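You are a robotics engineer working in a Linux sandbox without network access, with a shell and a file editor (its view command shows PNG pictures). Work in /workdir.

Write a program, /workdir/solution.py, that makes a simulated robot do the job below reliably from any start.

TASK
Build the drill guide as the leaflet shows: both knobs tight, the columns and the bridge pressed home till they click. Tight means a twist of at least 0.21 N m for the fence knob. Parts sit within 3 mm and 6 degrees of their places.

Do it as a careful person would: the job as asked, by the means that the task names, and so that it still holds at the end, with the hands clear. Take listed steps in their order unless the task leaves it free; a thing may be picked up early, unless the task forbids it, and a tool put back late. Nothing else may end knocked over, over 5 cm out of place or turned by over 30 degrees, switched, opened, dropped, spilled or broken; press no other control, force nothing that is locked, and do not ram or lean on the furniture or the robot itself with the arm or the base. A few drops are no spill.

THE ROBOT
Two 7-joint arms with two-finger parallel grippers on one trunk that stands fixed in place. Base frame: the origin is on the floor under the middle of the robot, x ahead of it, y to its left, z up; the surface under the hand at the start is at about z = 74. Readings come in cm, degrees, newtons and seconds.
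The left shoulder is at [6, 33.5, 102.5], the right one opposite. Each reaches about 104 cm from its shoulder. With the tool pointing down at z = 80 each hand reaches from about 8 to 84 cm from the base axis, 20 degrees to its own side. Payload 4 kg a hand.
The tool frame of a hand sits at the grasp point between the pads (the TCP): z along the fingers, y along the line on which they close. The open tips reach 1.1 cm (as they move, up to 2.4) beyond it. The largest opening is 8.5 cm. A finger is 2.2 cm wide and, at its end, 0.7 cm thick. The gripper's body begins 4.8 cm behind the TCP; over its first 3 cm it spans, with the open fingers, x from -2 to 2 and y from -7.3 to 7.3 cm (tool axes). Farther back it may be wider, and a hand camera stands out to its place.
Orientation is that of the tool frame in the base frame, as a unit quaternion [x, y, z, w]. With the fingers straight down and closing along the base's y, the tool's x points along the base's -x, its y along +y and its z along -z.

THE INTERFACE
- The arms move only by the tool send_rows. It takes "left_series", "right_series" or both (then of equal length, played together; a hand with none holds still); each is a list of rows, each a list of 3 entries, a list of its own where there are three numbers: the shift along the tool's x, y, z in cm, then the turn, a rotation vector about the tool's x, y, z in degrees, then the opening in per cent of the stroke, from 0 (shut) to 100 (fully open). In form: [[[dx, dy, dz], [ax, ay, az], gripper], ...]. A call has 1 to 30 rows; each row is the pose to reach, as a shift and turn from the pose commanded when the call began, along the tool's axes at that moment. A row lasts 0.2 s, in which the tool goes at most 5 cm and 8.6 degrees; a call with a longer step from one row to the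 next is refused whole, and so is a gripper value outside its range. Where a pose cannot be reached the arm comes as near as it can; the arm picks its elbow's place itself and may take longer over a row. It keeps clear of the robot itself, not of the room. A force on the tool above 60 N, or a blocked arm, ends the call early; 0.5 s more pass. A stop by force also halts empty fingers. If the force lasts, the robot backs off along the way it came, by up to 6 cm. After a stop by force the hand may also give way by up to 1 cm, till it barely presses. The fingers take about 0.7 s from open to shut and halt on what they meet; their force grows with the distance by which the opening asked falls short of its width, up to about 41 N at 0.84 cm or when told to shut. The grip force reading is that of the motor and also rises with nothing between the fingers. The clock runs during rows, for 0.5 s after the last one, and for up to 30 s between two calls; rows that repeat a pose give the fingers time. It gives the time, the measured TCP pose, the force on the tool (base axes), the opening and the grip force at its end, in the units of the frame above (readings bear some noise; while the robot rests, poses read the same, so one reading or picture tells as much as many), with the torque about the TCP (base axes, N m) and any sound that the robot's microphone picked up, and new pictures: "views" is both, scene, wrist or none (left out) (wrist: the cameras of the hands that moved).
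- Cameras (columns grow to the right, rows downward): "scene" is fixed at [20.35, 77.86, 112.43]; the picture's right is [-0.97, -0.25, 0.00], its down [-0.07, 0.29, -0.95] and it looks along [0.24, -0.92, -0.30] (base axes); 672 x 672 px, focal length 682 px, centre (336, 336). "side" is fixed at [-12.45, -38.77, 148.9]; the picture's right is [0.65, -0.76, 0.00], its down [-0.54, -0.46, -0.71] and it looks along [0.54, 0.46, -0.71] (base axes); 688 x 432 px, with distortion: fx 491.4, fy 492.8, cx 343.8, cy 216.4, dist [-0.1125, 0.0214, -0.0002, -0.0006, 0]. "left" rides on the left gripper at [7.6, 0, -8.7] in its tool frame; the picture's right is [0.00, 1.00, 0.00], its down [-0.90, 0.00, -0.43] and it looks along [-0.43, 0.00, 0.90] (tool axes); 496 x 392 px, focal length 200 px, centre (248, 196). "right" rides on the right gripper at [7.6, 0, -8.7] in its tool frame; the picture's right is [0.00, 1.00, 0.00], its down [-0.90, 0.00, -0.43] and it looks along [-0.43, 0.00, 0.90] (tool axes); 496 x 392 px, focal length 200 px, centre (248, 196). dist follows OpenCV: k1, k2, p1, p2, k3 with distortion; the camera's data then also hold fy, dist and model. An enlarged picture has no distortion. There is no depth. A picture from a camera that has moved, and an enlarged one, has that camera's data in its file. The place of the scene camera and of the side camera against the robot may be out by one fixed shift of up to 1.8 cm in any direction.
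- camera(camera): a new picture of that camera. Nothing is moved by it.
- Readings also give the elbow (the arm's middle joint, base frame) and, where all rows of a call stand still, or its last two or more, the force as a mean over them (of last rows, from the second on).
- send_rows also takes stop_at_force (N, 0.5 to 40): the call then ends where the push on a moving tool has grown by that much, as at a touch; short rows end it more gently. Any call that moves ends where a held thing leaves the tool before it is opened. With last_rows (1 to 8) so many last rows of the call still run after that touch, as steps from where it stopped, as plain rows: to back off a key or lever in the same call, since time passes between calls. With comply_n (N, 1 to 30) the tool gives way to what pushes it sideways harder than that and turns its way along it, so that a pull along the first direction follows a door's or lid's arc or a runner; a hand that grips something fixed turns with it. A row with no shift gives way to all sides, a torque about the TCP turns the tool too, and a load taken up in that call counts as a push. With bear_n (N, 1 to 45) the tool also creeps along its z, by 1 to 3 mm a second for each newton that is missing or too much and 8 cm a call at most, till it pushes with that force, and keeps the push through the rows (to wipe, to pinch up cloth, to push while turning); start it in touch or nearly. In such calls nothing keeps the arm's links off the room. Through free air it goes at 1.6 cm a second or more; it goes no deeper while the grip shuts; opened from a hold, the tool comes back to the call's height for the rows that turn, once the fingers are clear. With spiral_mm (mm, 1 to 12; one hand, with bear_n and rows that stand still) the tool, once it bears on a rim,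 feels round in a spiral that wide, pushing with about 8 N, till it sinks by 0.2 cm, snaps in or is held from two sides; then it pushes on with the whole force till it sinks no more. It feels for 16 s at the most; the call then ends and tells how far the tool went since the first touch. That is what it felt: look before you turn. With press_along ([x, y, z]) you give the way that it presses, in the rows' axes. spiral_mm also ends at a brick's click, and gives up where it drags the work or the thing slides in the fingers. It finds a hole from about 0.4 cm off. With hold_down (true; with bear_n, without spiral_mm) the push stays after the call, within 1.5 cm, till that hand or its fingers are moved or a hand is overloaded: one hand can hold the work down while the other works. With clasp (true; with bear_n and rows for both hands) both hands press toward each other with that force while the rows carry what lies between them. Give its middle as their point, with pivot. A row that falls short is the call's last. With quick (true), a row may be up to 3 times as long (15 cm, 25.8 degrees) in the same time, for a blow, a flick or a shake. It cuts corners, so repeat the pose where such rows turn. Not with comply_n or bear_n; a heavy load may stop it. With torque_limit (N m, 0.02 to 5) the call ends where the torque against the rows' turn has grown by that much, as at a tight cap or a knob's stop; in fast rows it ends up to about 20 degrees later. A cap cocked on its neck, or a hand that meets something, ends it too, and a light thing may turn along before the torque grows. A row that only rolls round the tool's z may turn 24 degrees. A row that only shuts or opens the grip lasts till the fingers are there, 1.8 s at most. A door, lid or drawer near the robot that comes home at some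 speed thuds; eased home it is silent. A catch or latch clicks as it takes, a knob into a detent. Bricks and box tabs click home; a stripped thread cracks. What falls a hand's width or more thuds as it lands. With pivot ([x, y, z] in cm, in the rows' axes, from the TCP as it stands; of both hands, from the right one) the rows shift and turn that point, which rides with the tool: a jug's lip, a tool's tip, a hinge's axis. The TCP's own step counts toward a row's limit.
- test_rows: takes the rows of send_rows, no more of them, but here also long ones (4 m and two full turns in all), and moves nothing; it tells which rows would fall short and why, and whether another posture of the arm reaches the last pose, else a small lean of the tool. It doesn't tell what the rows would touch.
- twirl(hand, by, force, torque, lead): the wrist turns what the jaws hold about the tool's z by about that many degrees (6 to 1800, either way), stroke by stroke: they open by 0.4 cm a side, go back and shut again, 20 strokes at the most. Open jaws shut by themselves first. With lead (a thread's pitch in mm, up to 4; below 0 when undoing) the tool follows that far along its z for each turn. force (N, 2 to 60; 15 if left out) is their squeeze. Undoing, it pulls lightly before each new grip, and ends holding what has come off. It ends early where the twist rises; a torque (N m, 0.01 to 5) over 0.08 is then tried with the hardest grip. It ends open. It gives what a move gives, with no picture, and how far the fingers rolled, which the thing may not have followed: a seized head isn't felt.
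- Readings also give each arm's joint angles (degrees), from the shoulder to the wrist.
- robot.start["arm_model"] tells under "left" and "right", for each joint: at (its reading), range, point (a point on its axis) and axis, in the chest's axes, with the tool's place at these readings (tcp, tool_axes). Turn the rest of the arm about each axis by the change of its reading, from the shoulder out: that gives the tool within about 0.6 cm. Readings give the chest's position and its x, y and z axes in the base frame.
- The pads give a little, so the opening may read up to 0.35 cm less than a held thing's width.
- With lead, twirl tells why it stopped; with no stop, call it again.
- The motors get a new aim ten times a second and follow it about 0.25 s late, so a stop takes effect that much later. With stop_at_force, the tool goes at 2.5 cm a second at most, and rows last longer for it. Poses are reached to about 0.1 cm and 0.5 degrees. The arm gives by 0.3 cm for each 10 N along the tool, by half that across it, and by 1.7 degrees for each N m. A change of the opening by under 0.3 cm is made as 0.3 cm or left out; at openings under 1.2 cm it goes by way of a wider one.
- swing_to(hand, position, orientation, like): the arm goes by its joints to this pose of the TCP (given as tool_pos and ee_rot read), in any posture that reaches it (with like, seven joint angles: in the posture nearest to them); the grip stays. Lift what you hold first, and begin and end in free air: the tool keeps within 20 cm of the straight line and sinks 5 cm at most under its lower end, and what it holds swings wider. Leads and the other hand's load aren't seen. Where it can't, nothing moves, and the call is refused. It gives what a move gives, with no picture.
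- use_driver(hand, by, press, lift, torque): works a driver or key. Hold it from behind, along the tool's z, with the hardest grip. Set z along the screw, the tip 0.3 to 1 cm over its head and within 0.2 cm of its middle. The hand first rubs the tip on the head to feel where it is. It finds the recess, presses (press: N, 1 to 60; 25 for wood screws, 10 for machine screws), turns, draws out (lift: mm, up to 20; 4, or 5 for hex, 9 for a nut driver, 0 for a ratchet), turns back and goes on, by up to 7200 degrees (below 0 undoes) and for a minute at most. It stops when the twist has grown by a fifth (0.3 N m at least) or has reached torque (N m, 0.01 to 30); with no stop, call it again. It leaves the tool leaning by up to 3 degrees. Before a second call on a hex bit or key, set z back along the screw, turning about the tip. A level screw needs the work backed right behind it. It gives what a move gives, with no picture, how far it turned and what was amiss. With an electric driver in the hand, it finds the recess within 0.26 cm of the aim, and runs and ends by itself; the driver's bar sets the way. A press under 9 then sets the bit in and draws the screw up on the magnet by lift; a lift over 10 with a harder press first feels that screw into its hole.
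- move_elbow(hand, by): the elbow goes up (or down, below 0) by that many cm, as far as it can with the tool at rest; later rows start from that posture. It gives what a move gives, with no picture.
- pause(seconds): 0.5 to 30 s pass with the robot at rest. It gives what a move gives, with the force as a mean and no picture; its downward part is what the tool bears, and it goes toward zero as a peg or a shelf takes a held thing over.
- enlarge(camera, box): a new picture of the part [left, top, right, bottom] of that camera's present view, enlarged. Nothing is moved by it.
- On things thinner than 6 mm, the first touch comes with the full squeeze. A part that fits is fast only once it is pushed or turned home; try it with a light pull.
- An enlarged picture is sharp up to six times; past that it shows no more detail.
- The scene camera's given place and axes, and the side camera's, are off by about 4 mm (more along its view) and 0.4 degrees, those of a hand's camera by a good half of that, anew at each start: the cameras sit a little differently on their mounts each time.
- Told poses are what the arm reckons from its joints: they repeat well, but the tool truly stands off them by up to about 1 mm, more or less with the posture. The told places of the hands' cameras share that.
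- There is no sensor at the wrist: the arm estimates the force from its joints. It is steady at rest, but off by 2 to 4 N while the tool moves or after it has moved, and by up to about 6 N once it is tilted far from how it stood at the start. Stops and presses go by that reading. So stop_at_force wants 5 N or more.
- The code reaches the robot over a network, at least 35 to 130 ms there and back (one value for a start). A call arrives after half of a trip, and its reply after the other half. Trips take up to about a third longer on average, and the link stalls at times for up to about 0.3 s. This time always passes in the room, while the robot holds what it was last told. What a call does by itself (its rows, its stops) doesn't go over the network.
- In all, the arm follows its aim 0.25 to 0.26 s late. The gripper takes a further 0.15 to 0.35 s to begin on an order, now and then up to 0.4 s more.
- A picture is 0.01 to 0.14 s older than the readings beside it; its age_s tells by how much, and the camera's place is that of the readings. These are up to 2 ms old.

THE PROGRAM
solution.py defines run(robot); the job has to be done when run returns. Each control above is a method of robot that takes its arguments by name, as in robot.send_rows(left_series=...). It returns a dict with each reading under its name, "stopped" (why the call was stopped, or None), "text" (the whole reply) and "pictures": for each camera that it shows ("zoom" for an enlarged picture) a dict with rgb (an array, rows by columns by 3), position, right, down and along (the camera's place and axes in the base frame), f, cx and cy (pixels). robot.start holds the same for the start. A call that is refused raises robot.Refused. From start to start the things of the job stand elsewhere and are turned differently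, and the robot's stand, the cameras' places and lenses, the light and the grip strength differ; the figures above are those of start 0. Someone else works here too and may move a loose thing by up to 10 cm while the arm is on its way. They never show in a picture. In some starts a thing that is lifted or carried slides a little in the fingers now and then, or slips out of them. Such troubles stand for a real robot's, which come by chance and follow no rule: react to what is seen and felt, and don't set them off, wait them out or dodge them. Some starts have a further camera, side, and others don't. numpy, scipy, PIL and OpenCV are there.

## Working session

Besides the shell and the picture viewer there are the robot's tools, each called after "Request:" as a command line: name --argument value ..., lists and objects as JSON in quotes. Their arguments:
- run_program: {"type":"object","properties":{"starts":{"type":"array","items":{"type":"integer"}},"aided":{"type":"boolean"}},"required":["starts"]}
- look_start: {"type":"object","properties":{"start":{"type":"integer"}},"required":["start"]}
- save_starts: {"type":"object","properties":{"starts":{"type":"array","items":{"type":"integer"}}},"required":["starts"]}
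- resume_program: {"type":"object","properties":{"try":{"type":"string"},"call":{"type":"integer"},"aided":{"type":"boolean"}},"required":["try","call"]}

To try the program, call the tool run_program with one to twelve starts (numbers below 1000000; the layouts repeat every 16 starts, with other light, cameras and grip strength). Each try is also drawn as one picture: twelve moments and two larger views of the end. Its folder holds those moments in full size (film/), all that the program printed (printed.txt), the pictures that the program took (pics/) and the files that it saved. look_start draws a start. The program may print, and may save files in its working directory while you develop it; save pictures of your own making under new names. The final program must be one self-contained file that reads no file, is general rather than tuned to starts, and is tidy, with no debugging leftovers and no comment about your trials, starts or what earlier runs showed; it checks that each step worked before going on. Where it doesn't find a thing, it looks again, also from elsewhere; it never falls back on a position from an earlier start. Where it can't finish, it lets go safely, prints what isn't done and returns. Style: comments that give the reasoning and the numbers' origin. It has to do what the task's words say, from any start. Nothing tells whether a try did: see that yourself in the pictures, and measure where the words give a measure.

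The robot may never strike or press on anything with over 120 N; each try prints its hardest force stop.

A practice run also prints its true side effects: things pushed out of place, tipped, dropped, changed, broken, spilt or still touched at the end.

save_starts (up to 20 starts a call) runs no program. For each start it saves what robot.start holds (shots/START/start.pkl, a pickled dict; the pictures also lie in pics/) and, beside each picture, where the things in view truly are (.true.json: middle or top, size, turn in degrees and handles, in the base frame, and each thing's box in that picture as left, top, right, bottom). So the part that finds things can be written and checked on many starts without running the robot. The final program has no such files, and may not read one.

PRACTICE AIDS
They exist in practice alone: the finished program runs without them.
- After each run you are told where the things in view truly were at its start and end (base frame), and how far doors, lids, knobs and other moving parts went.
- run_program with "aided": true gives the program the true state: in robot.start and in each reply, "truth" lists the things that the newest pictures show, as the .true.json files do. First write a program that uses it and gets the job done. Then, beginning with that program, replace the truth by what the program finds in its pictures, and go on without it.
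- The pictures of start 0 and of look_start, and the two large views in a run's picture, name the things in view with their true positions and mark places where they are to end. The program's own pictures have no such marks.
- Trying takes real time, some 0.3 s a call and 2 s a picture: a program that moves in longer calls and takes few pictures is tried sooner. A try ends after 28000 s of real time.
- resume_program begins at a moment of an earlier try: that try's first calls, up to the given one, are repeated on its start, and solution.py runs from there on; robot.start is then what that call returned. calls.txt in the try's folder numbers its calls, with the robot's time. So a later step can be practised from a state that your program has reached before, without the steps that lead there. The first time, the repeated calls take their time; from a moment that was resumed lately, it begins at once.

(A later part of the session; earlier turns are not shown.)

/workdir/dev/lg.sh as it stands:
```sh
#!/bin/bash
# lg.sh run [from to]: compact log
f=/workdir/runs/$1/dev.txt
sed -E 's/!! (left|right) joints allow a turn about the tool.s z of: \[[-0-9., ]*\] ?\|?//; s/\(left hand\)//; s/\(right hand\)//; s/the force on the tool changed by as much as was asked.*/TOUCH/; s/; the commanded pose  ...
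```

```bash
cd /workdir; dev/lg.sh 021_start39 60 150 | sed -E 's/F \[([^]]*)\] Mz [-0-9.]* /F[\1] /; s/ \[-?[0-9]+, -?[0-9]+, -?[0-9]+, -?[0-9]+, -?[0-9]+, -?[0-9]+, -?[0-9]+\]//' | grep -v -E "'by'|play_of" | cut -c1-175
```

```text
 60 102.8 fit measure_guide 1 shift [0.01 0.01 0. ] turn [-0. 0. 0.05] support 0.57 base [0.03 0.05 0. ] 0.0
 60 102.8 scored sits 1 0.67 shift [ 0.05 -0.03 -0.01] turn 0.5 ERR [ 0.01 0.02 -0.01] tilt 0/0
 60 102.8 sits fence True 
 60 102.8 >> do bush
 61 102.8 . l 16 [15.25 31.05 13.97] F[0.6, 2.1, -0.8] w 4.44 0.1 
 63 107.7 . l 27 [ 3.89 30.96 15.57] F[1.2, -0.1, -2.0] w 4.44 0.0 
 64 114.3 inspect bush [10.16 30.89 0.05] tilt 74 yaw 151 score 0.64 ERR [-0.01 0.08 0.02] tilt 74/73 from [10.2 31.01 -0. ] 0.40 
 64 114.3 plan_for left False cost 2.3 gap 0.80 drop 0.0 lean 19 10 held [-0.02 -0. 2.21] goal [-9.47 21.23 0.87] 74 (12s)
 65 114.3 . l 19 [11.91 30.36 4.96] F[2.7, 0.9, -4.1] w 4.16 0.1 
 66 137.9 scored take 1 0.64 shift [-0.01 0.02 -0. ] turn 0.9 ERR [-0.02 0.1 0.02] tilt 73/73
 66 137.9 fit take 3 shift [-0. 0. 0.] turn [ 0.14 0.01 -0.08] support 0.63 ERR [-0.01 0.08 0.03] tilt 73/73
 67 137.9 . l 2 [11.85 30.3 4.92] F[2.6, 1.1, -4.1] w 4.16 0.1 
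 68 139.6 . l 8 {'saf': 6.0} [10.94 30.58 2.06] F[1.8, 2.3, -3.7] w 4.12 0.0 
 69 142.1 . l 1 [10.95 30.6 2.09] F[1.5, 2.3, -3.6] w 2.56 30.0 
 70 143.7 . l 2 [11.56 30.36 3.96] F[0.1, 1.4, -5.2] w 2.56 30.0 
 70 144.9 >> lay_down
 71 144.9 . l 22 [-10.08 20.57 5.25] F[-0.4, -0.3, -2.0] w 2.56 29.9 
 72 150.1 fit measure_hold 1 shift [-0.04 0. 0. ] turn [-0. -0.9 0.02] support 0.68 ERR [-0. -0.01 -0.04] tilt 73/73
 72 150.1 fit measure_hold 1 shift [-0.03 0. -0.02] turn [-0. -1.61 0.01] support 0.68 ERR [ 0.01 -0.01 -0.02] tilt 72/73
 73 150.1 . l 2 [-10.07 20.57 5.23] F[-0.6, 0.3, -1.9] w 2.56 30.0 
 74 151.8 . l 7 {'saf': 6.0} [-9.98 20.51 3.45] F[0.8, 0.4, -0.9] w 2.56 29.7 stopped in row 7 : TOUCH
 75 154.2 . l 1 [-9.98 20.51 3.45] F[0.7, 0.3, -1.2] w 3.4 0.1 
 76 155.8 . l 2 [-9.56 20.41 6.39] F[0.8, -0.9, -1.1] w 3.4 0.1 
 77 157.0 . l 6 [-9.37 21.59 10.49] F[-0.1, 0.6, -0.5] w 3.4 0.0 
 79 160.0 . l 17 [-10.17 19.16 10.52] F[0.9, 1.6, -0.5] w 3.4 0.0 
 80 164.7 inspect bush [-10.26 20.44 1.26] tilt 73 yaw 163 score 0.62 ERR [-0.03 0. 0.03] tilt 73/73 from [-10.4 20.58 1.29] 1.00 
 80 164.7 plan_for left True cost 4.2 gap 0.80 drop 0.3 lean 13 60 held [-0.83 -0. 2.19] goal [1.53 0.05 0.1 ] 0 
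 81 164.7 . l 11 [-11.81 19.11 6.34] F[0.9, 2.3, -3.0] w 4.2 0.0 
 82 171.2 scored take 1 0.61 shift [ 0.03 0.04 -0.02] turn 0.2 ERR [-0. 0.04 0.01] tilt 73/73
 82 171.2 fit take 3 shift [ 0. 0.01 -0. ] turn [ 0.01 -0.06 -0.22] support 0.61 ERR [-0.03 0.01 0.02] tilt 73/73
 83 171.2 . l 2 [-11.83 19.23 6.13] F[1.0, 3.1, -3.3] w 4.2 0.0 
 84 173.0 . l 8 {'saf': 6.0} [-11.32 19.73 3.21] F[1.7, 2.5, -0.7] w 4.2 0.0 
 85 175.4 . l 1 [-11.32 19.73 3.21] F[1.7, 2.5, -0.4] w 2.67 29.6 
 86 177.3 . l 2 [-11.59 19.35 5.13] F[0.7, 1.0, -4.0] w 2.67 29.7 
 87 178.5 . l 27 [ 0.07 -0.36 8.25] F[-1.2, -1.3, -3.1] w 0.0 23.9 stopped in row 25 : the held thing left the tool; the commanded pose is now the measured one
 87 184.4 TROUBLE travel the bush has left the fingers
 87 184.4 >> recover
 88 184.4 . l 17 [ 1.23 1.6 10.32] F[2.2, 2.0, -2.6] w 0.0 24.2 
 90 189.5 . l 17 [ 2.92 -0.49 10.47] F[0.3, 0.2, -1.5] w 0.0 24.0 
 91 194.9 inspect bush [0.49 1.92 2.46] tilt 1 yaw 7 score 0.68 ERR [0.02 0.02 0.05] tilt 1/0 from [1.51 0.03 1.18] 1.00 (4s)
 91 194.9 plan_for left True cost 0.4 gap 0.80 drop 0.0 lean 1 0 held [0. 0. 2.41] goal [1.53 0.05 0.1 ] 0 
 92 194.9 . l 16 [0.51 1.87 7.88] F[-2.2, -1.6, -2.5] w 4.24 0.0 
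 94 205.8 . l 2 [0.51 1.84 7.88] F[0.7, -0.1, -1.9] w 4.24 0.1 
 95 207.2 scored take 1 0.69 shift [ 0.03 0. -0.04] turn 0.4 ERR [0.05 0.02 0.01] tilt 0/0
 95 207.2 fit take 3 shift [ 0. -0. 0.] turn [-0.08 -0.13 -0.01] support 0.66 ERR [0.02 0.02 0.05] tilt 1/0
 96 207.2 . l 2 [0.51 1.84 7.88] F[0.8, -0.2, -1.9] w 4.24 0.1 
 97 208.8 . l 8 {'saf': 6.0} [0.49 1.9 4.91] F[2.1, -2.1, -1.0] w 4.24 0.0 
 98 211.3 . l 1 [0.5 1.89 4.95] F[2.1, -2.0, -1.1] w 2.6 30.5 
 99 213.2 . l 2 [0.51 1.92 6.85] F[0.2, -1.7, -3.8] w 2.6 30.0 
 100 214.4 . l 30 [ 0.6 1.83 10.69] F[1.2, 0.3, -2.5] w 0.0 24.4 stopped in row 4 : the held thing left the tool; the commanded pose is now the measured one
 100 215.9 TROUBLE travel the bush has left the fingers
 100 215.9 >> recover
 101 215.9 . l 6 [-0.51 0.89 10.45] F[-0.6, 0.3, -1.7] w 0.0 24.5 
 103 218.1 . l 17 [ 1.99 1.31 10.42] F[0.3, 1.7, -3.4] w 0.0 24.3 
 104 222.9 inspect bush [0.59 1.8 2.44] tilt 0 yaw 2 score 0.75 ERR [0.02 0. 0.02] tilt 0/0 from [0.62 1.84 1.18] 1.00 (4s)
 104 222.9 plan_for left True cost 0.1 gap 0.80 drop 0.5 lean 0 0 held [0. 0. 1.89] goal [1.53 0.05 0.1 ] 0 
 105 222.9 . l 17 [0.62 1.82 7.36] F[0.8, 0.3, -1.4] w 4.24 0.1 
 106 231.9 scored take 1 0.69 shift [ 0.04 0.02 -0.03] turn 0.4 ERR [ 0.06 0.02 -0.01] tilt 1/0
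 106 231.9 fit take 3 shift [0.01 0. 0. ] turn [-0.18 -0.04 0. ] support 0.69 ERR [0.03 0. 0.03] tilt 1/0
 107 231.9 . l 2 [0.62 1.81 7.37] F[0.8, 0.4, -1.4] w 4.24 0.1 
 108 233.5 . l 8 {'saf': 6.0} [0.61 1.8 4.31] F[0.8, 0.8, -1.0] w 4.24 0.2 
 109 235.9 . l 1 [0.62 1.79 4.31] F[0.7, 0.6, -1.2] w 2.65 30.0 
 110 237.8 . l 2 [0.58 1.79 6.33] F[1.8, 0.8, -2.9] w 2.65 30.2 
 111 239.0 . l 30 [1.54 0.05 5.6 ] F[2.3, -2.3, -1.9] w 2.65 30.3 
 113 245.9 fit measure_hold 2 shift [-0.05 -0.04 0.01] turn [-0.1 -0.2 -0. ] support 0.62 ERR [0.02 0.01 0.01] tilt 0/0
 113 245.9 fit measure_hold 2 shift [-0.11 -0.04 0.13] turn [-0.11 0.08 -0. ] support 0.67 ERR [ 0. -0.06 -0.11] tilt 0/0
 113 245.9 fit measure_guide 2 shift [-0.03 -0.04 -0. ] turn [-0. -0. 0.13] support 0.73 base [-0.01 0.02 0. ] 0.2
 114 245.9 . l 2 [1.53 0.02 4.75] F[0.5, -2.8, -3.2] w 2.65 29.8 
 115 248.1 . l 7 {'saf': 6.0} [ 1.57 -0. 3.8 ] F[-0.2, -1.5, -1.5] w 2.65 30.2 
 116 250.3 . l 1 {'saf': 6} [1.54 0.02 3.66] F[-0.2, -1.1, -2.0] w 2.65 30.0 
 117 251.3 . l 1 [1.55 0.02 3.68] F[-0.2, -1.1, -1.2] w 3.44 0.1 
 118 252.7 . l 2 [1.49 0.06 6.68] F[0.6, -0.1, -2.8] w 3.44 0.0 
 119 253.9 . l 5 [ 0.3 -1.92 10.62] F[-1.7, 1.1, -1.8] w 3.44 0.1 
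 120 256.1 fit measure_guide 1 shift [ 0.01 0.01 -0. ] turn [ 0. -0. -0.01] support 0.64 base [ 0. 0.03 -0. ] 0.1
 120 256.1 scored sits 1 0.67 shift [-0.01 -0.1 -0.15] turn 1.6 ERR [ 0.03 -0.07 -0.15] tilt 2/0
 120 256.1 sits bush True 
 120 256.1 >> do knob
 121 256.1 . l 19 [-11.52 50.03 28.85] F[1.5, 1.7, -2.8] w 3.44 0.1 
 122 261.5 . r 12 [ 2.64 -12.36 10.48] F[-1.8, -0.6, -0.1] w 8.53 0.0 
 124 264.8 . r 18 [ 6.32 -12.38 12.05] F[-2.8, 0.2, 0.2] w 8.53 0.1 
 125 269.6 inspect knob [ 3.83 -13.31 1.26] tilt 0 yaw 10 score 0.66 ERR [ 0.06 -0.01 0.03] tilt 0/0 from [ 3.82 -13.32 1.26] 0.64 (4s)
 125 269.6 plan_for right True cost 0.1 gap 0.80 drop 0.0 lean 0 0 held [0. 0. 1.96] goal [-4.29 -3.48 3. ] 0 
 126 269.6 . r 19 [ 3.76 -13.31 6.21] F[-3.0, 0.2, 0.8] w 4.44 0.1 
 127 278.3 scored take 1 0.41 shift [ 0.02 0.01 -0. ] turn 0.1 ERR [0.07 0. 0.02] tilt 0/0
 127 278.3 fit take 3 shift [0. 0.01 0.01] turn [ 0.02 -0.03 0. ] support 0.59 ERR [0.06 0. 0.04] tilt 0/0
 128 278.3 . r 2 [ 3.77 -13.31 6.23] F[-3.1, 0.3, 0.4] w 4.44 0.2 
 129 280.0 . r 8 {'saf': 6.0} [ 3.79 -13.36 3.2 ] F[-2.7, 1.0, 1.2] w 4.44 0.1 
 130 282.4 . r 1 [ 3.79 -13.35 3.22] F[-2.4, 1.0, 1.4] w 2.8 30.3 
 131 284.1 . r 2 [ 3.82 -13.3 5.21] F[-1.8, -0.4, -0.1] w 2.8 29.6 
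 132 285.3 . r 24 [-0.35 -8.41 10.13] F[-1.6, 1.3, -0.1] w 0.0 24.7 stopped in row 13 : the held thing left the tool; the commanded pose is now the measured one
 132 288.6 TROUBLE travel the knob has left the fingers
 132 288.6 >> recover
 133 288.6 . r 10 [ 1.15 -8.41 10.54] F[-1.1, -0.7, 1.4] w 0.0 24.2 
 135 291.7 . r 17 [-1.09 -7.09 10.5 ] F[-1.6, 0.6, 0.9] w 0.0 24.2 
 136 296.3 inspect knob [ 0.46 -9.6 1.37] tilt 10 yaw -114 score 0.50 ERR [-0.01 -0.05 -0.06] tilt 10/11 from [-0.36 -8.41 1.25] 1.00 (5s)
 136 296.3 plan_for right True cost 2.1 gap 0.35 drop 0.0 lean 5 15 held [-0.51 0. 1.65] goal [-4.29 -3.48 3. ] 0 
 137 296.3 . r 28 [ 0.37 -9.69 6.44] F[-1.5, 0.4, 2.7] w 3.49 0.0 
 138 308.4 scored take 1 0.38 shift [0.02 0.05 0.01] turn 0.0 ERR [ 0.01 -0. -0.05] tilt 10/11
 138 308.4 fit take 3 shift [0. 0.01 0.01] turn [-0. 0.06 0.05] support 0.58 ERR [-0.01 -0.04 -0.05] tilt 10/11
 139 308.4 . r 2 [ 0.43 -9.71 6.02] F[-2.2, 0.6, 3.0] w 3.49 0.1 
 140 310.0 . r 8 {'saf': 6.0} [ 0.53 -9.91 3.07] F[-1.2, 0.4, 1.0] w 3.49 0.1 
 141 312.4 . r 1 [ 0.52 -9.94 3.06] F[-1.5, 0.2, 1.3] w 2.88 29.7 
 142 314.1 . r 2 [ 0.48 -9.96 5.08] F[-2.5, 1.0, 1.4] w 2.88 30.0 
 143 315.4 . r 28 [-4.32 -3.44 8.08] F[-4.1, 1.0, 0.2] w 2.88 29.9 
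 145 321.9 fit measure_hold 2 shift [-0.04 0.04 0. ] turn [ 0.12 -0.27 0.07] support 0.58 ERR [ 0.07 -0.02 0.01] tilt 0/1
 145 321.9 fit measure_hold 2 shift [-0.06 0.04 0.02] turn [ 0.11 -1.23 0.07] support 0.59 ERR [ 0.07 -0.03 -0.01] tilt 1/1
 145 321.9 fit measure_guide 2 shift [ 0.07 -0.06 -0. ] turn [ 0. -0. -0.28] support 0.70 base [ 0.08 -0.03 -0. ] -0.1
 146 321.9 . r 2 [-4.3 -3.44 7.23] F[-1.3, 0.4, 0.2] w 2.88 29.6 
 147 324.2 . r 7 {'saf': 6.0} [-4.28 -3.44 6.28] F[-1.5, -0.5, 2.0] w 2.88 29.6 
 148 326.4 . r 1 {'saf': 6} [-4.31 -3.44 5.98] F[-2.7, 1.0, 2.1] w 2.88 30.1 
 149 327.3 . r 1 [-4.31 -3.45 5.88] F[-1.7, 1.4, 1.2] w 3.68 0.0 
 150 328.8 . r 2 [-4.09 -4.19 8.86] F[-0.8, 0.4, 0.0] w 3.68 0.1 
```

```bash
cd /workdir/dev; wc -l a_geom.py b_parts.py c_fit.py d_find.py e_arm.py f_plan.py g_knob.py g_job.py z_dev.py; cat mk.sh; cat a_geom.py; cat z_dev.py
```

```text
   274 a_geom.py
    93 b_parts.py
   261 c_fit.py
   353 d_find.py
   260 e_arm.py
   236 f_plan.py
    98 g_knob.py
   510 g_job.py
   103 z_dev.py
  2188 total
#!/bin/bash
cd /workdir/dev; cat a_geom.py b_parts.py c_fit.py d_find.py e_arm.py f_plan.py g_knob.py g_job.py > /workdir/solution.py
[ "$1" = final ] || cat z_dev.py $@ >> /workdir/solution.py
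python -m py_compile /workdir/solution.py && wc -l /workdir/solution.py
import collections
import functools
import itertools

import cv2
import numpy as np
from scipy import ndimage
from scipy.spatial.transform import Rotation

UP = np.array([0.0, 0.0, 1.0])


# ---------------------------------------------------------------------------
# Poses (4 x 4 matrices; cm and degrees throughout)
# ---------------------------------------------------------------------------

def norm(v):
    return np.linalg.norm(v, axis=-1)


def unit(v):
    v = np.asarray(v, float)
    return v / np.maximum(norm(v), 1e-9)[..., None]


def rot(vector):
    return Rotation.from_rotvec(np.radians(vector)).as_matrix()


def rotvec(R):
    return np.degrees(Rotation.from_matrix(R).as_rotvec())


def rot_z(angle):
    return rot(np.multiply.outer(angle, UP))


def rot_between(a, b):
    """The shortest turn that takes direction a to direction b."""
    axis = np.cross(a, b)
    angle = np.degrees(np.arctan2(norm(axis), np.dot(a, b)))
    if norm(axis) < 1e-6:
        axis = np.cross(a, [0.6, 0.48, 0.64])
    return rot(unit(axis) * angle)


def angle_about(a, b, axis):
    return np.degrees(np.arctan2((np.cross(a, b) * axis).sum(-1), (a * b).sum(-1)))


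def wrap(angle):
    return (angle + 180.0) % 360.0 - 180.0


def pose(p=(0, 0, 0), R=np.eye(3)):
    p, R = np.asarray(p, float), np.asarray(R, float)
    T = np.zeros(np.broadcast_shapes(p.shape[:-1], R.shape[:-2]) + (4, 4))
    T[..., :3, :3], T[..., :3, 3], T[..., 3, 3] = R, p, 1.0
    return T


def inv(T):
    return np.linalg.inv(T)


def apply(T, points):
    """Points (n, 3) in the frame T, or in each of a stack of frames."""
    points = np.asarray(points, float)
    if T.ndim == 2:
        return points @ T[:3, :3].T + T[:3, 3]
    return points @ np.swapaxes(T[..., :3, :3], -1, -2) + T[..., None, :3, 3]


def shifted(T, shift):
    T = T.copy()
    T[..., :3, 3] += shift
    return T


def near(a, b, cm, degrees):
    return norm(a[:3, 3] - b[:3, 3]) < cm and norm(rotvec(a[:3, :3].T @ b[:3, :3])) < degrees


def tilt_of(T):
    return np.degrees(np.arccos(np.clip(T[..., 2, 2], -1, 1)))


def yaw_of(T):
    return np.degrees(np.arctan2(T[1, 0], T[0, 0]))


# ---------------------------------------------------------------------------
# Shapes: one description serves for pictures, for hiding and for clearance
# ---------------------------------------------------------------------------

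class Prism:
    """An upright prism on a rounded rectangle; a cylinder is the fully rounded case."""

    def __init__(self, x, y, half_x, half_y, z0, z1, radius=0.0, turn=0.0, chamfer=0.0, paint=True):
        self.centre = np.array([x, y], float)
        self.core = np.array([half_x, half_y], float) - radius
        self.z0, self.z1, self.radius, self.chamfer = z0, z1, radius, chamfer
        self.axes = rot_z(turn)[:2, :2]
        self.paint = paint  # whether it has the colour that the shape is known by

    def across(self, points):
        """Signed distance from the side wall."""
        q = np.abs((points[..., :2] - self.centre) @ self.axes) - self.core
        a, b = q[..., 0], q[..., 1]
        return np.hypot(np.maximum(a, 0), np.maximum(b, 0)) + np.minimum(np.maximum(a, b), 0) - self.radius

    def along(self, points):
        return np.maximum(self.z0 - points[..., 2], points[..., 2] - self.z1)

    def outline(self, step):
        """Points round the wall, and their outward normals."""
        points, normals = [], []
        corners = self.core * np.array([[1, 1], [-1, 1], [-1, -1], [1, -1]])
        arc = max(2, int(np.ceil(self.radius * np.pi / 2 / step)))
        for k in range(4):
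            angles = (k + np.append((np.arange(arc) + 0.5) / arc, 1)) * np.pi / 2
            ways = np.stack([np.cos(angles), np.sin(angles)], -1)
            if self.radius > 0:
                points += list(corners[k] + self.radius * ways[:-1])
                normals += list(ways[:-1])
            side = corners[(k + 1) % 4] - corners[k]
            count = int(round(norm(side) / step))
            for i in range(count):
                points.append(corners[k] + side * (i + 0.5) / count + self.radius * ways[-1])
                normals.append(ways[-1])
        flat = np.zeros((len(points), 1))
        return (np.hstack([np.array(points) @ self.axes.T + self.centre, flat]),
                np.hstack([np.array(normals) @ self.axes.T, flat]))


def disc(diameter, z0, z1, x=0.0, y=0.0, **more):
    return Prism(x, y, diameter / 2, diameter / 2, z0, z1, diameter / 2, **more)


def box(x0, x1, y0, y1, z0, z1, radius=0.0, **more):
    return Prism((x0 + x1) / 2, (y0 + y1) / 2, abs(x1 - x0) / 2, abs(y1 - y0) / 2, z0, z1, radius, **more)


def bar(a, b, width, z0, z1):
    """A strip with round ends from a to b."""
    a, b = np.array(a, float), np.array(b, float)
    turn = np.degrees(np.arctan2(*(b - a)[::-1]))
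    return Prism(*(a + b) / 2, norm(b - a) / 2 + width / 2, width / 2, z0, z1, width / 2, turn)


class Shape:
    """A union of prisms less some bores."""

    def __init__(self, solids, bores=(), step=0.25):
        self.solids, self.bores, self.step = list(solids), list(bores), step
        self.round = all(not s.centre.any() and not s.core.any() for s in self.solids + self.bores)
        self._creases = self._skin = self._corners = self._pieces = None
        self._seen = {}
        points = np.vstack(self.corners())
        self.centre = (points.min(0) + points.max(0)) / 2
        self.reach = norm(points - self.centre).max()

    def pieces(self):
        """A spread-out shape as its single prisms, so that those far from a place can be left out."""
        if self._pieces is None:
            self._pieces = [Shape([s]) for s in self.solids] if not self.bores and len(self.solids) > 1 else [self]
        return self._pieces

    def distance(self, points, hollow=True):
        """Signed distance of points from the surface."""
        nearest = np.full(points.shape[:-1], np.inf)
        for s in self.solids:
            a, b = s.across(points), s.along(points)
            d = np.hypot(np.maximum(a, 0), np.maximum(b, 0)) + np.minimum(np.maximum(a, b), 0)
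            nearest = np.minimum(nearest, np.maximum(d, (a + b + s.chamfer) * 0.707) if s.chamfer else d)
        for s in self.bores if hollow else ():
            a, b = s.across(points), s.along(points)
            mouth = np.clip(s.chamfer + b, 0, s.chamfer)
            nearest = np.maximum(nearest, -np.maximum(a - mouth, b - 0.1))
        return nearest

    def corners(self):
        """For each prism, points whose hull it is."""
        if self._corners is None:
            self._corners = []
            for s in self.solids:
                ways = rot_z(np.arange(0, 360, 15 if s.radius else 90) + 0.01)[:, :2, 0]
                rim = (np.sign(ways) * s.core + s.radius * ways) @ s.axes.T + s.centre
                self._corners.append(np.array([(x, y, z) for x, y in rim for z in (s.z0, s.z1)]))
        return self._corners

    def creases(self):
        """Points on the sharp edges, the way that each edge runs, and whether it is a bore's."""
        if self._creases is None:
            points, ways, bored = [], [], []
            for sign, prisms in ((1, self.solids), (-1, self.bores)):
                for s in prisms:
                    p, n = s.outline(self.step)
                    rims = [(s.z0, s.chamfer), (s.z1, s.chamfer)]
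                    if s.chamfer:
                        rims += [(s.z0 + s.chamfer, 0), (s.z1 - s.chamfer, 0)]
                    for z, inset in rims:
                        q = p - sign * inset * n + z * UP
                        # Round a true edge, the solid fills more or less than half of a small circle.
                        ring = [np.cos(t) * n + np.sin(t) * UP for t in (np.arange(16) + 0.5) * np.pi / 8]
                        filled = sum((self.distance(q + 0.03 * r) < 0).astype(int) for r in ring)
                        keep = (filled > 0) & (filled < 16) & (np.abs(filled - 8) > 1)
                        points.append(q[keep])
                        ways.append(np.cross(UP, n)[keep])
                        bored.append(np.full(keep.sum(), sign < 0))
            self._creases = np.vstack(points), np.vstack(ways), np.concatenate(bored)
        return self._creases

    def flanks(self, eye):
        """Points on the lines where the side walls turn away from an eye."""
        points = [np.zeros((0, 3))]
        for s in self.solids:
            if not hasattr(s, "rim"):
                s.rim = s.outline(0.06 if s.radius else 0.1)[0]
            rays = s.rim[:, :2] - eye[:2]
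            ahead = s.centre - eye[:2]
            if s.across(eye) > 0.5:
                bearing = np.arctan2(rays @ [-ahead[1], ahead[0]], rays @ ahead)
                count = max(1, int((s.z1 - s.z0 - 2 * s.chamfer) / self.step))
                heights = s.z0 + s.chamfer + (np.arange(count) + 0.5) / count * (s.z1 - s.z0 - 2 * s.chamfer)
                points += [s.rim[k] + np.outer(heights, UP) for k in (bearing.argmin(), bearing.argmax())]
        return np.vstack(points)

    def hides(self, points, eye, margin, first):
        """Which points it hides from an eye: steps along each ray by the free distance."""
        ways = unit(eye - points)
        ends = np.minimum(norm(eye - points) - 2.5, norm(points - self.centre) + self.reach)
        out, gone = np.zeros(len(points), bool), np.full(len(points), first)
        live = np.arange(len(points))
        while len(live):
            d = self.distance(points[live] + ways[live] * gone[live, None]) - margin
            out[live[d < 0]] = True
            gone[live] += np.maximum(d, 0.06 + 0.08 * gone[live])
            live = live[(d >= 0) & (gone[live] < ends[live])]
        return out

    def edges(self, eye):
        """The creases and flanks that an eye can see."""
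        spun = rot_z(np.degrees(np.arctan2(eye[1], eye[0]))) if self.round else np.eye(3)
        eye = eye @ spun
        flanks = self.flanks(eye)
        points, ways, bored = self.creases()
        points, ways = np.vstack([points, flanks]), np.vstack([ways, np.tile(UP, (len(flanks), 1))])
        # What is hidden changes slowly with the eye's place, so it is kept for cells of about 6 degrees.
        cell = tuple(np.round(10 * unit(eye))) + (round(4 * np.log(norm(eye))), len(points))
        if cell not in self._seen:
            self._seen[cell] = (self.distance(points) > -0.03) & ~self.hides(points, eye, -0.015, 0.1)
        keep = self._seen[cell]
        return points[keep] @ spun.T, ways[keep] @ spun.T, np.pad(bored, (0, len(flanks)))[keep]

    def skin(self):
        """Points all over the surface, some 3 mm apart, their normals and whether they are painted."""
        if self._skin is None:
            points, normals, painted = [], [], []
            step = max(0.3, self.step)
            for s in self.solids:
                p, n = s.outline(step)
                count = max(2, int(round((s.z1 - s.z0) / step)))
                walls = [(p + (s.z0 + (i + 0.5) / count * (s.z1 - s.z0)) * UP, n) for i in range(count)]
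                xs, ys = (np.arange(p[:, k].min() + step / 3, p[:, k].max(), step) for k in (0, 1))
                grid = np.array([(x, y, 0.0) for x in xs for y in ys]).reshape(-1, 3)
                faces = [(grid + z * UP, np.tile(sign * UP, (len(grid), 1))) for z, sign in ((s.z0, -1), (s.z1, 1))]
                for q, m in walls + faces:
                    keep = (self.distance(q + 0.1 * m) > 0.05) & (self.distance(q - 0.1 * m) < 0)
                    points.append(q[keep])
                    normals.append(m[keep])
                    painted.append(np.full(keep.sum(), s.paint))
            self._skin = np.vstack(points), np.vstack(normals), np.concatenate(painted)
        return self._skin


# ===== development wrapper (not part of the final program) =====
import pickle, time, traceback, os
np.set_printoptions(precision=2, suppress=True, linewidth=200)
_L = open('dev.txt', 'w') if __name__ != 'offline' else None
_S = dict(job=None, n=0, truth={}, log=[], t0=time.time())
def _say(*a):
    j = _S['job']; line = '%4d %6.1f ' % (_S['n'], j.rig.reading['clock'] if j else 0) + ' '.join(str(x) for x in a)
    if _L: _L.write(line + '\n'); _L.flush()
    else: print(line)
def _rel(p):
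    b = _S['job'].bench.base
    return np.asarray(p) - (_S.setdefault('B', b[:3, 3].copy()) if b is not None else 0)
_TN = {'bush':'drill bush','fence':'edge fence','spring':'return spring','carriage':'guide carriage','knob':'fence knob','column':'guide column','bridge':'top bridge'}
def _true(kind, T):
    pts = kind.shape.skin()[0]; c = apply(T, (pts.min(0) + pts.max(0)) / 2)
    L = [t for t in _S['truth'].get(_TN.get(kind.name, kind.name), [])]
    if not L: return ''
    t = min(L, key=lambda t: norm(np.array(t['centre']) - c))
    return 'ERR %s tilt %.0f/%s' % (c - t['centre'], tilt_of(T), t.get('tilt'))
class _Rec:
    def __init__(s, robot): s.r, s.start, s.Refused = robot, robot.start, robot.Refused
    def __getattr__(s, name):
        def f(**k):
            _S['n'] += 1
            try: r = getattr(s.r, name)(**k)
            except s.r.Refused as e:
                _S['log'].append((name, k, str(e))); _say('REFUSED', name, e); raise
            _S['log'].append((name, k, r))
            if r.get('pictures') and r.get('truth') is not None:
                _S['truth'] = {}
                for t in r['truth']:
                    if 'centre' in t: _S['truth'].setdefault(t['name'], []).append(t)
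            if name not in ('enlarge', 'camera'):
                h = k.get('hand') or ('left' if 'left_series' in k else 'right')
                extra = [l for l in r['text'].split('\n') if not l.startswith(('left_', 'right_', 'clock', 'chest')) and l.strip()]
                opt = {a: b for a, b in k.items() if 'series' not in a}
                _say('      .', h[0], len(k.get(h + '_series', [])), opt or '', _rel(r[h + '_tool_pos']) if 'B' in _S else r[h + '_tool_pos'], 'F', r[h + '_force'], 'Mz', r[h + '_moment'][2], 'w', r[h + '_gripper_width'], r[h + '_grip_force'],
                     [int(a) for a in r[h + '_joint angles']], ('!! ' + ' | '.join(extra)[:260]) if extra else '')
            return r
        return f
def _wrap(owner, name, show):
    f = getattr(owner, name) if not isinstance(owner, dict) else owner[name]
    def g(*a, **k):
        t = time.process_time()
        if owner is Job and name in ('do', 'tighten', 'press_home', 'lay_down', 'recover', 'find_guide', 'overview', 'seek_base'):
            _say('>>', name, *[x.kind.name for x in a[1:2] if hasattr(x, 'kind')])
        try: r = f(*a, **k)
        except Trouble as e:
            if not hasattr(e, 'said'): e.said = 1; _say('TROUBLE', name, e)
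            raise
        if show: _say(name, *show(r, *a, **k), '(%.0fs)' % (time.process_time() - t) if time.process_time() - t > 3 else '')
        return r
    owner.__setitem__(name, g) if isinstance(owner, dict) else setattr(owner, name, g)
def _part(p): return p.kind.name, _rel(p.middle), 'tilt %.0f yaw %.0f' % (tilt_of(p.T), yaw_of(p.T)), 'score %.2f' % p.score, _true(p.kind, p.T)
for _n in ('do', 'tighten', 'press_home', 'lay_down', 'recover', 'find_guide', 'overview', 'seek_base', 'insert', 'locate', 'look_at', 'travel', 'take'): _wrap(Job, _n, None)
_wrap(Job, 'survey', lambda r, j: [j.bench.base[:3, 3], 'yaw %.2f' % yaw_of(j.bench.base), 'board', j.bench.board[:3, 3], *[('\n        mount', h.lens.mount[:3, 3], rotvec(h.lens.mount[:3, :3]), h.lens.gains) and '\n        mount %s %s %s' % (h.lens.mount[:3, 3], rotvec(h.lens.mount[:3, :3]), h.lens.gains) for h in j.hands], *['\n        ' + ' '.join(map(str, _part(p)[:4])) for p in j.bench.loose]])
_wrap(Job, 'touch_base', lambda r, j, h: ['%.3f' % r, 'was %.3f' % j.bench.base[2, 3]])
_wrap(Bench, 'find_base', lambda r, b, v: ['%.2f' % r, b.base[:3, 3] if b.base is not None else None, b.base is not None and '%.1f' % yaw_of(b.base)])
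_wrap(Job, 'inspect', lambda r, j, s, seat: [*_part(r), 'from', _rel(s.middle), '%.2f' % s.score])
_wrap(Job, 'sits', lambda r, j, k, s: [k.kind.name, bool(r)])
_wrap(globals(), 'calibrate', lambda r, *a: [r[0][:3, 3], '%.2f' % yaw_of(r[0]), '%.2f' % r[1]])
_wrap(globals(), 'plan_for', lambda r, b, p, *a: [r[0].hand.name, r[1], 'cost %.1f gap %.2f drop %.1f lean %.0f %.0f' % (r[0].cost, r[0].gap, r[0].drop, 180 - tilt_of(p.T @ r[0].grasp), 180 - tilt_of(r[0].goal @ r[0].grasp)), 'held', apply(inv(r[0].grasp), p.kind.middle), 'goal', _rel(r[0].goal[:3, 3]), '%.0f' % tilt_of(r[0].goal)])
_wrap(Job, 'play_of', lambda r, *a: [r])
_wrap(globals(), 'steadying_pose', lambda r, *a: [_rel(r[:3, 3]), lean_and_spin(r[:3, :3])])
def _knob(r, sp, angles):
    T = _S['log'][-1][2].get('truth') or []; p = sp.hand.pose()[:3, 3]
    k = [t for t in T if t['name'] == 'fence knob']; b = [t for t in T if t['name'] == 'guide base']
    k = min(k, key=lambda t: norm(t['centre'] - p)) if k else None
    return ['TW %.2f' % np.mean(r), np.array(r), 'rel', k and b and wrap(k['yaw'] - b[0]['yaw']), b and b[0]['centre'][:2], b and b[0]['yaw']]
_wrap(Spinner, 'twists', _knob)
_fit = fit_pose
def fit_pose(shape, T, views, slack, others=(), axes=np.eye(3), reaches=(0.25, 0.15, 0.1, 0.07), prior=None):
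    import sys
    r = _fit(shape, T, views, slack, others, axes, reaches, prior)
    f = sys._getframe(1); who = f.f_code.co_name
    if who == 'scored': f = f.f_back; who = f.f_code.co_name
    if who in ('take', 'measure_hold', 'measure_guide', 'sits'):
        P = T if prior is None else prior; c = shape.skin()[0].mean(0)
        if who == 'sits': P = f.f_locals['part'].T
        kind = next((k for k in sum(FAMILIES, []) if k.shape is shape), None)
        _say('   fit', who, len(views), 'shift', (apply(r[0], c) - apply(P, c)) @ axes, 'turn', rotvec(r[0][:3, :3] @ P[:3, :3].T) @ axes, 'support %.2f' % r[1],
             _true(kind, r[0]) if kind else 'base %s %.1f' % (_rel(r[0][:3, 3]), yaw_of(r[0])))
    return r
_scored = scored
def scored(kind, T, views, others, slack):
    import sys
    p = _scored(kind, T, views, others, slack); f = sys._getframe(1); who = f.f_code.co_name
    if who in ('take', 'sits'):
        P = f.f_locals['part'].T
        _say('   scored', who, len(views), '%.2f' % p.score, 'shift', p.middle - apply(P, kind.middle), 'turn %.1f' % off_seat(kind, p.T, P)[1], _true(kind, p.T))
    return p
_init = Job.__init__
def _new(self, robot): _init(self, robot); _S['job'] = self
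Job.__init__ = _new
_run = run
def run(robot):
    try: _run(_Rec(robot))
    except Exception: _say(traceback.format_exc()); print(traceback.format_exc()[-900:])
    finally:
        _say('END real %.0f cpu %.0f' % (time.time() - _S['t0'], time.process_time()))
        if _L: pickle.dump((dict(robot.start), _S['log']), open('log.pkl', 'wb'))
```

```bash
cd /workdir/dev; cat e_arm.py
```

```text
# ---------------------------------------------------------------------------
# The arms
# ---------------------------------------------------------------------------

DOWN = np.diag([-1.0, 1.0, -1.0])  # the tool pointing down and closing along y
# The hand camera in the tool's frame, as the robot's description gives it (columns: right, down, along).
CAMERA = pose([7.6, 0, -8.7], np.array([[0, 1, 0], [-0.902, 0, -0.4314], [-0.4314, 0, 0.902]]).T)
FOCAL, PICTURE = 200.0, np.array([496, 392])
STROKE = 8.5
UPPER_ARM, FOREARM, WRIST = 42.1, 31.45, 30.95  # from the joints' points in robot.start["arm_model"]


def tip_of(width):
    """How far the finger tips reach past the TCP: 2.4 nearly shut and 1.1 open, as they swing on links."""
    return 2.4 - 5.7 * (1 - np.sqrt(1 - ((width / 2 - 0.6) / 5.7) ** 2))


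def finger_boxes(width, gap):
    """The fingers in the tool's frame, as pictures show them, swept from a width to `gap` more on each side."""
    tip, inner, outer = tip_of(width), width / 2, width / 2 + gap
    spans = [(1.1, inner, outer + 0.75, tip - 3.75, tip),  # pad: half thickness, from and to in y, from and to in z
             (0.8, inner, outer + 1.35, tip - 3.9, tip - 0.65),  # its back
             (1.4, inner + 0.1, outer + 1.3, tip - 6.2, tip - 3.8),  # its joint
             (1.8, inner + 0.1, outer + 1.2, -7, tip - 6.1),  # inner link
             (0.85, outer, outer + 3.3, tip - 6.2, tip - 4.3),  # knuckle
             (0.6, outer, min(outer + 4.8, 7.3), -9, tip - 6)]  # outer link
    return [box(-half, half, s * y0, s * y1, z0, z1) for half, y0, y1, z0, z1 in spans for s in (-1, 1)]


# Behind the fingers: palm, hinges, plug, camera and its bracket, a second module, the wrist.
HAND_BODY = [box(-1.25, 1.25, -4.3, 4.3, -10.3, -4.8), box(-2, 2, -3, 3, -8.7, -6.8),
             box(-5.4, -2.9, -1.4, 1.4, -12, -8.3), box(6.4, 9.9, -1.3, 1.3, -11.6, -8.3),
             box(3.7, 7, -1, 1, -12.5, -10.2), box(3, 7, -4.6, 4.6, -16.2, -13.7),
             disc(7.7, -22, -10.1), disc(9.5, -36, -22)]


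def lattice(prisms, step):
    """Points on the prisms' surfaces, with their corners."""
    points = []
    for s in prisms:
        half = s.core + s.radius
        spans = [(s.centre[k] - half[k], s.centre[k] + half[k]) for k in (0, 1)] + [(s.z0, s.z1)]
        axes = [np.linspace(a, b, int(np.ceil((b - a) / (step * (2 if s.radius else 1)))) + 1) for a, b in spans]
        p = np.array(list(itertools.product(*axes)))
        p = p[((p == p.min(0)) | (p == p.max(0))).any(1)]
        if s.radius:
            p[:, :2] *= np.minimum(1, s.radius / np.maximum(norm(p[:, :2]), 0.1))[:, None]
        points.append(p)
    return np.vstack(points)


BODY_POINTS = lattice(HAND_BODY, 1.3)


@functools.lru_cache(None)
def finger_points(width, gap):
    boxes = finger_boxes(width, gap)
    return np.vstack([lattice([b], 0.6 if k < 4 else 1.0) for k, b in enumerate(boxes)])


@functools.lru_cache(None)
def gripper(width):
    """What of the gripper stands in its camera's view."""
    return Shape(finger_boxes(width, 0) + HAND_BODY[:2])


class Trouble(Exception):
    """A step did not go as planned; the text says what was seen or felt."""


def aimed(lean, spin):
    """The tool's rotation when it is spun about its axis and then leant (a level rotation vector)."""
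    return rot(lean) @ rot_z(spin) @ DOWN


def lean_and_spin(R):
    leant = rot_between(-UP, R[:, 2])
    return rotvec(leant), yaw_of(leant.T @ R @ DOWN)


def leg(a, b, winding=0, step=3.5, turn=8.0):
    """Poses after a up to b, a row apart, with `winding` extra turns about the tool's axis."""
    (lean_a, spin_a), (lean_b, spin_b) = lean_and_spin(a[:3, :3]), lean_and_spin(b[:3, :3])
    spin = wrap(spin_b - spin_a) + 360 * winding
    shift = b[:3, 3] - a[:3, 3]
    count = int(max(norm(shift) / step, np.hypot(spin, norm(lean_b - lean_a)) / turn)) + 1
    while True:
        part = np.arange(count + 1)[:, None] / count
        turns = aimed(lean_a + part * (lean_b - lean_a), spin_a + part[:, 0] * spin)
        if norm(rotvec(np.swapaxes(turns[:-1], 1, 2) @ turns[1:])).max() <= turn:
            return list(pose(a[:3, 3] + part * shift, turns)[1:])
        count += 1


class Rig:
    """The robot and its latest readings."""

    def __init__(self, robot):
        self.robot, self.reading = robot, dict(robot.start)
        self.clicks = 0

    def call(self, name, **arguments):
        try:
            reply = getattr(self.robot, name)(**arguments)
        except self.robot.Refused as reason:
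            raise Trouble(f"the robot refused a move ({reason})") from reason
        self.reading.update(reply)
        self.clicks += sum(line.count("snap") + line.count("click")
                           for line in reply["text"].splitlines() if line.startswith("heard"))
        return reply


class Hand:
    """One arm with its gripper and camera."""

    def __init__(self, rig, name):
        self.rig, self.name, self.side = rig, name, 1 if name == "left" else -1
        model = rig.reading["arm_model"][name]
        self.shoulder = np.add(rig.reading["chest position"], np.array(model["point"][1]) @ rig.reading["chest axes"])
        self.aim = self.pose()  # the pose last commanded, from which the next rows count
        self.opening = STROKE
        self.lens = Lens()
        self.rest = pose([36, 42 * self.side, 104], aimed([0, 0, 0], 110 * self.side))  # clear of the board
        self.held = None  # a Part, with its pose in the tool's frame
        self.held_width, self.source = 0.0, None  # the opening on it, and the pose from which it was taken

    def read(self, what):
        return np.array(self.rig.reading[f"{self.name}_{what}"], float)

    def pose(self):
        return pose(self.read("tool_pos"), Rotation.from_quat(self.read("ee_rot")).as_matrix())

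    def width(self):
        return float(self.read("gripper_width"))

    # -- what the arm can reach

    def elbow_circle(self, tools):
        """The wrist, and the centre and two radii (up, outward) of the circle on which the elbow lies."""
        wrist = tools[..., :3, 3] - WRIST * tools[..., :3, 2]
        reach, way = norm(wrist - self.shoulder)[..., None], unit(wrist - self.shoulder)
        along = (UPPER_ARM ** 2 - FOREARM ** 2 + reach ** 2) / (2 * reach)
        radius = np.sqrt(np.maximum(UPPER_ARM ** 2 - along ** 2, 1e-3))
        return (wrist, self.shoulder + along * way,
                radius * unit(UP - way * way[..., 2:]), radius * unit(np.cross(UP, way)) * self.side)

    def swivel(self):
        """How far the elbow now stands outward from its highest place."""
        _, centre, up, out = self.elbow_circle(self.pose())
        arm = self.read("elbow") - centre
        return np.degrees(np.arctan2(arm @ out, arm @ up))

    def joints(self, tools, swivel):
        """Joints 4 to 7 (elbow and wrist), the ones that come to their ends over a table."""
        wrist, centre, up, out = self.elbow_circle(tools)
        elbow = centre + up * np.cos(np.radians(swivel)) + out * np.sin(np.radians(swivel))
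        upper, fore, z = unit(elbow - self.shoulder), unit(wrist - elbow), tools[..., :3, 2]
        hinge, knuckle = unit(np.cross(upper, fore)), unit(np.cross(fore, z))
        return (angle_about(upper, fore, hinge), angle_about(hinge, knuckle, fore) * self.side,
                angle_about(fore, z, knuckle), angle_about(knuckle, -tools[..., :3, 1], z) * self.side)

    def leeway(self, tools):
        """Degrees to spare at the tightest joint. The arm picks its own elbow, so two places are tried."""
        spare = np.inf
        for swivel in (5, 30):
            j4, j5, j6, j7 = self.joints(tools, swivel)
            # The ends are 145, 175, 117 and 175; a stretched elbow or wrist is singular. By swinging
            # its elbow the arm gains some 45 degrees of roll, so the last joint never quite rules a pose out.
            spare = np.minimum.reduce([spare + 0 * j4, 140 - j4, j4 - 18, 160 - abs(j5), 113 - j6, j6 - 20,
                                       (190 - abs(j7)) / 4])
        return spare

    def turning_leg(self, a, b):
        """A leg from a to b that winds the way which keeps the last joint off its ends."""
        def roll(path):
            j7 = self.joints(np.array([self.pose(), a] + path), 15)[3]
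            return abs(np.unwrap(np.append(self.read("joint angles")[6], j7), period=360)[-1])
        return min((leg(a, b, winding) for winding in (0, -1, 1)), key=roll)

    # -- moving

    def play(self, poses, openings=None, **options):
        """Sends poses as rows. Tells whether they all ran."""
        openings = [self.opening] * len(poses) if openings is None else openings
        for first in range(0, len(poses), 30):
            steps = inv(self.aim) @ np.array(poses[first:first + 30])
            rows = [[T[:3, 3].tolist(), rotvec(T[:3, :3]).tolist(), float(np.clip(100 * w / STROKE, 0, 100))]
                    for T, w in zip(steps, openings[first:])]
            reply = self.rig.call("send_rows", **{f"{self.name}_series": rows}, **options)
            self.aim, self.opening = poses[first + len(rows) - 1], openings[first + len(rows) - 1]
            cut = bool(reply["stopped"]) or "out of reach" in reply["text"]
            if cut or "bear_n" in options:
                self.aim = self.pose()
            if cut:
                return False
        return True

    def fly(self, poses, openings=None):
        """Plays poses through free air and makes sure that the tool got there."""
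        arrived = self.play(poses + poses[-1:], openings and openings + openings[-1:])
        self.check_hold()
        if not arrived:
            raise Trouble(f"the {self.name} hand stopped on its way ({self.rig.reading['stopped'] or 'out of reach'})")
        # After a press the robot's own aim differs from ours; in free air the tool's pose shows it.
        if not near(self.pose(), self.aim, 0.25, 1.2):
            self.aim = self.pose()
            self.play(leg(self.aim, poses[-1]) + poses[-1:])

    def go(self, goal):
        self.fly(leg(self.aim, goal))

    def feel(self, goal, step=0.3, force=6.0):
        """Goes slowly toward the goal. Tells whether it got there without a touch."""
        arrived = self.play(leg(self.aim, goal, step=step, turn=2.0), stop_at_force=force)
        self.check_hold()
        return arrived

    def press(self, force, **options):
        """Pushes along the tool for two seconds."""
        self.play([self.aim] * 10, bear_n=force, **options)

    def has_lost(self):
        return self.held is not None and self.width() < self.held_width - 0.6

    def check_hold(self):
        if self.has_lost():
            raise Trouble(f"the {self.held.kind.name} has left the fingers")

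    def jaws(self, opening):
        self.play([self.aim], [opening])

    # -- looking

    def view(self, picture):
        return View(picture, self.lens, [(gripper(round(self.width(), 1)), self.pose())])

    def snap(self, box):
        return self.view(self.rig.call("enlarge", camera=self.name, box=[int(v) for v in box])["pictures"]["zoom"])

    def look(self, points):
        """A picture enlarged on the given points."""
        q = apply(inv(self.pose() @ CAMERA @ self.lens.mount), points)
        pixels = np.clip(PICTURE / 2 + FOCAL * q[:, :2] / np.maximum(q[:, 2:], 1), 0, PICTURE)
        low, high = pixels.min(0), pixels.max(0)
        size = PICTURE * np.clip(((high - low) / PICTURE).max(), 1 / 6, 1)  # no more detail past six times
        corner = np.clip((low + high - size) / 2, 0, PICTURE - size)
        return self.snap(np.append(corner, corner + size))


def viewpoint(eye, target, spin):
    """The tool's pose that has the camera at `eye` and the target in the part clear of the fingers."""
    R = aimed(rotvec(rot_between(-UP, unit(target - eye))), spin)
    return pose(eye - R @ CAMERA[:3, 3], R)


def around(points, margin):
    """The points, spread by a margin every way."""
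    return (np.reshape(points, (-1, 1, 3)) + margin * np.vstack([np.eye(3), -np.eye(3)])).reshape(-1, 3)
```

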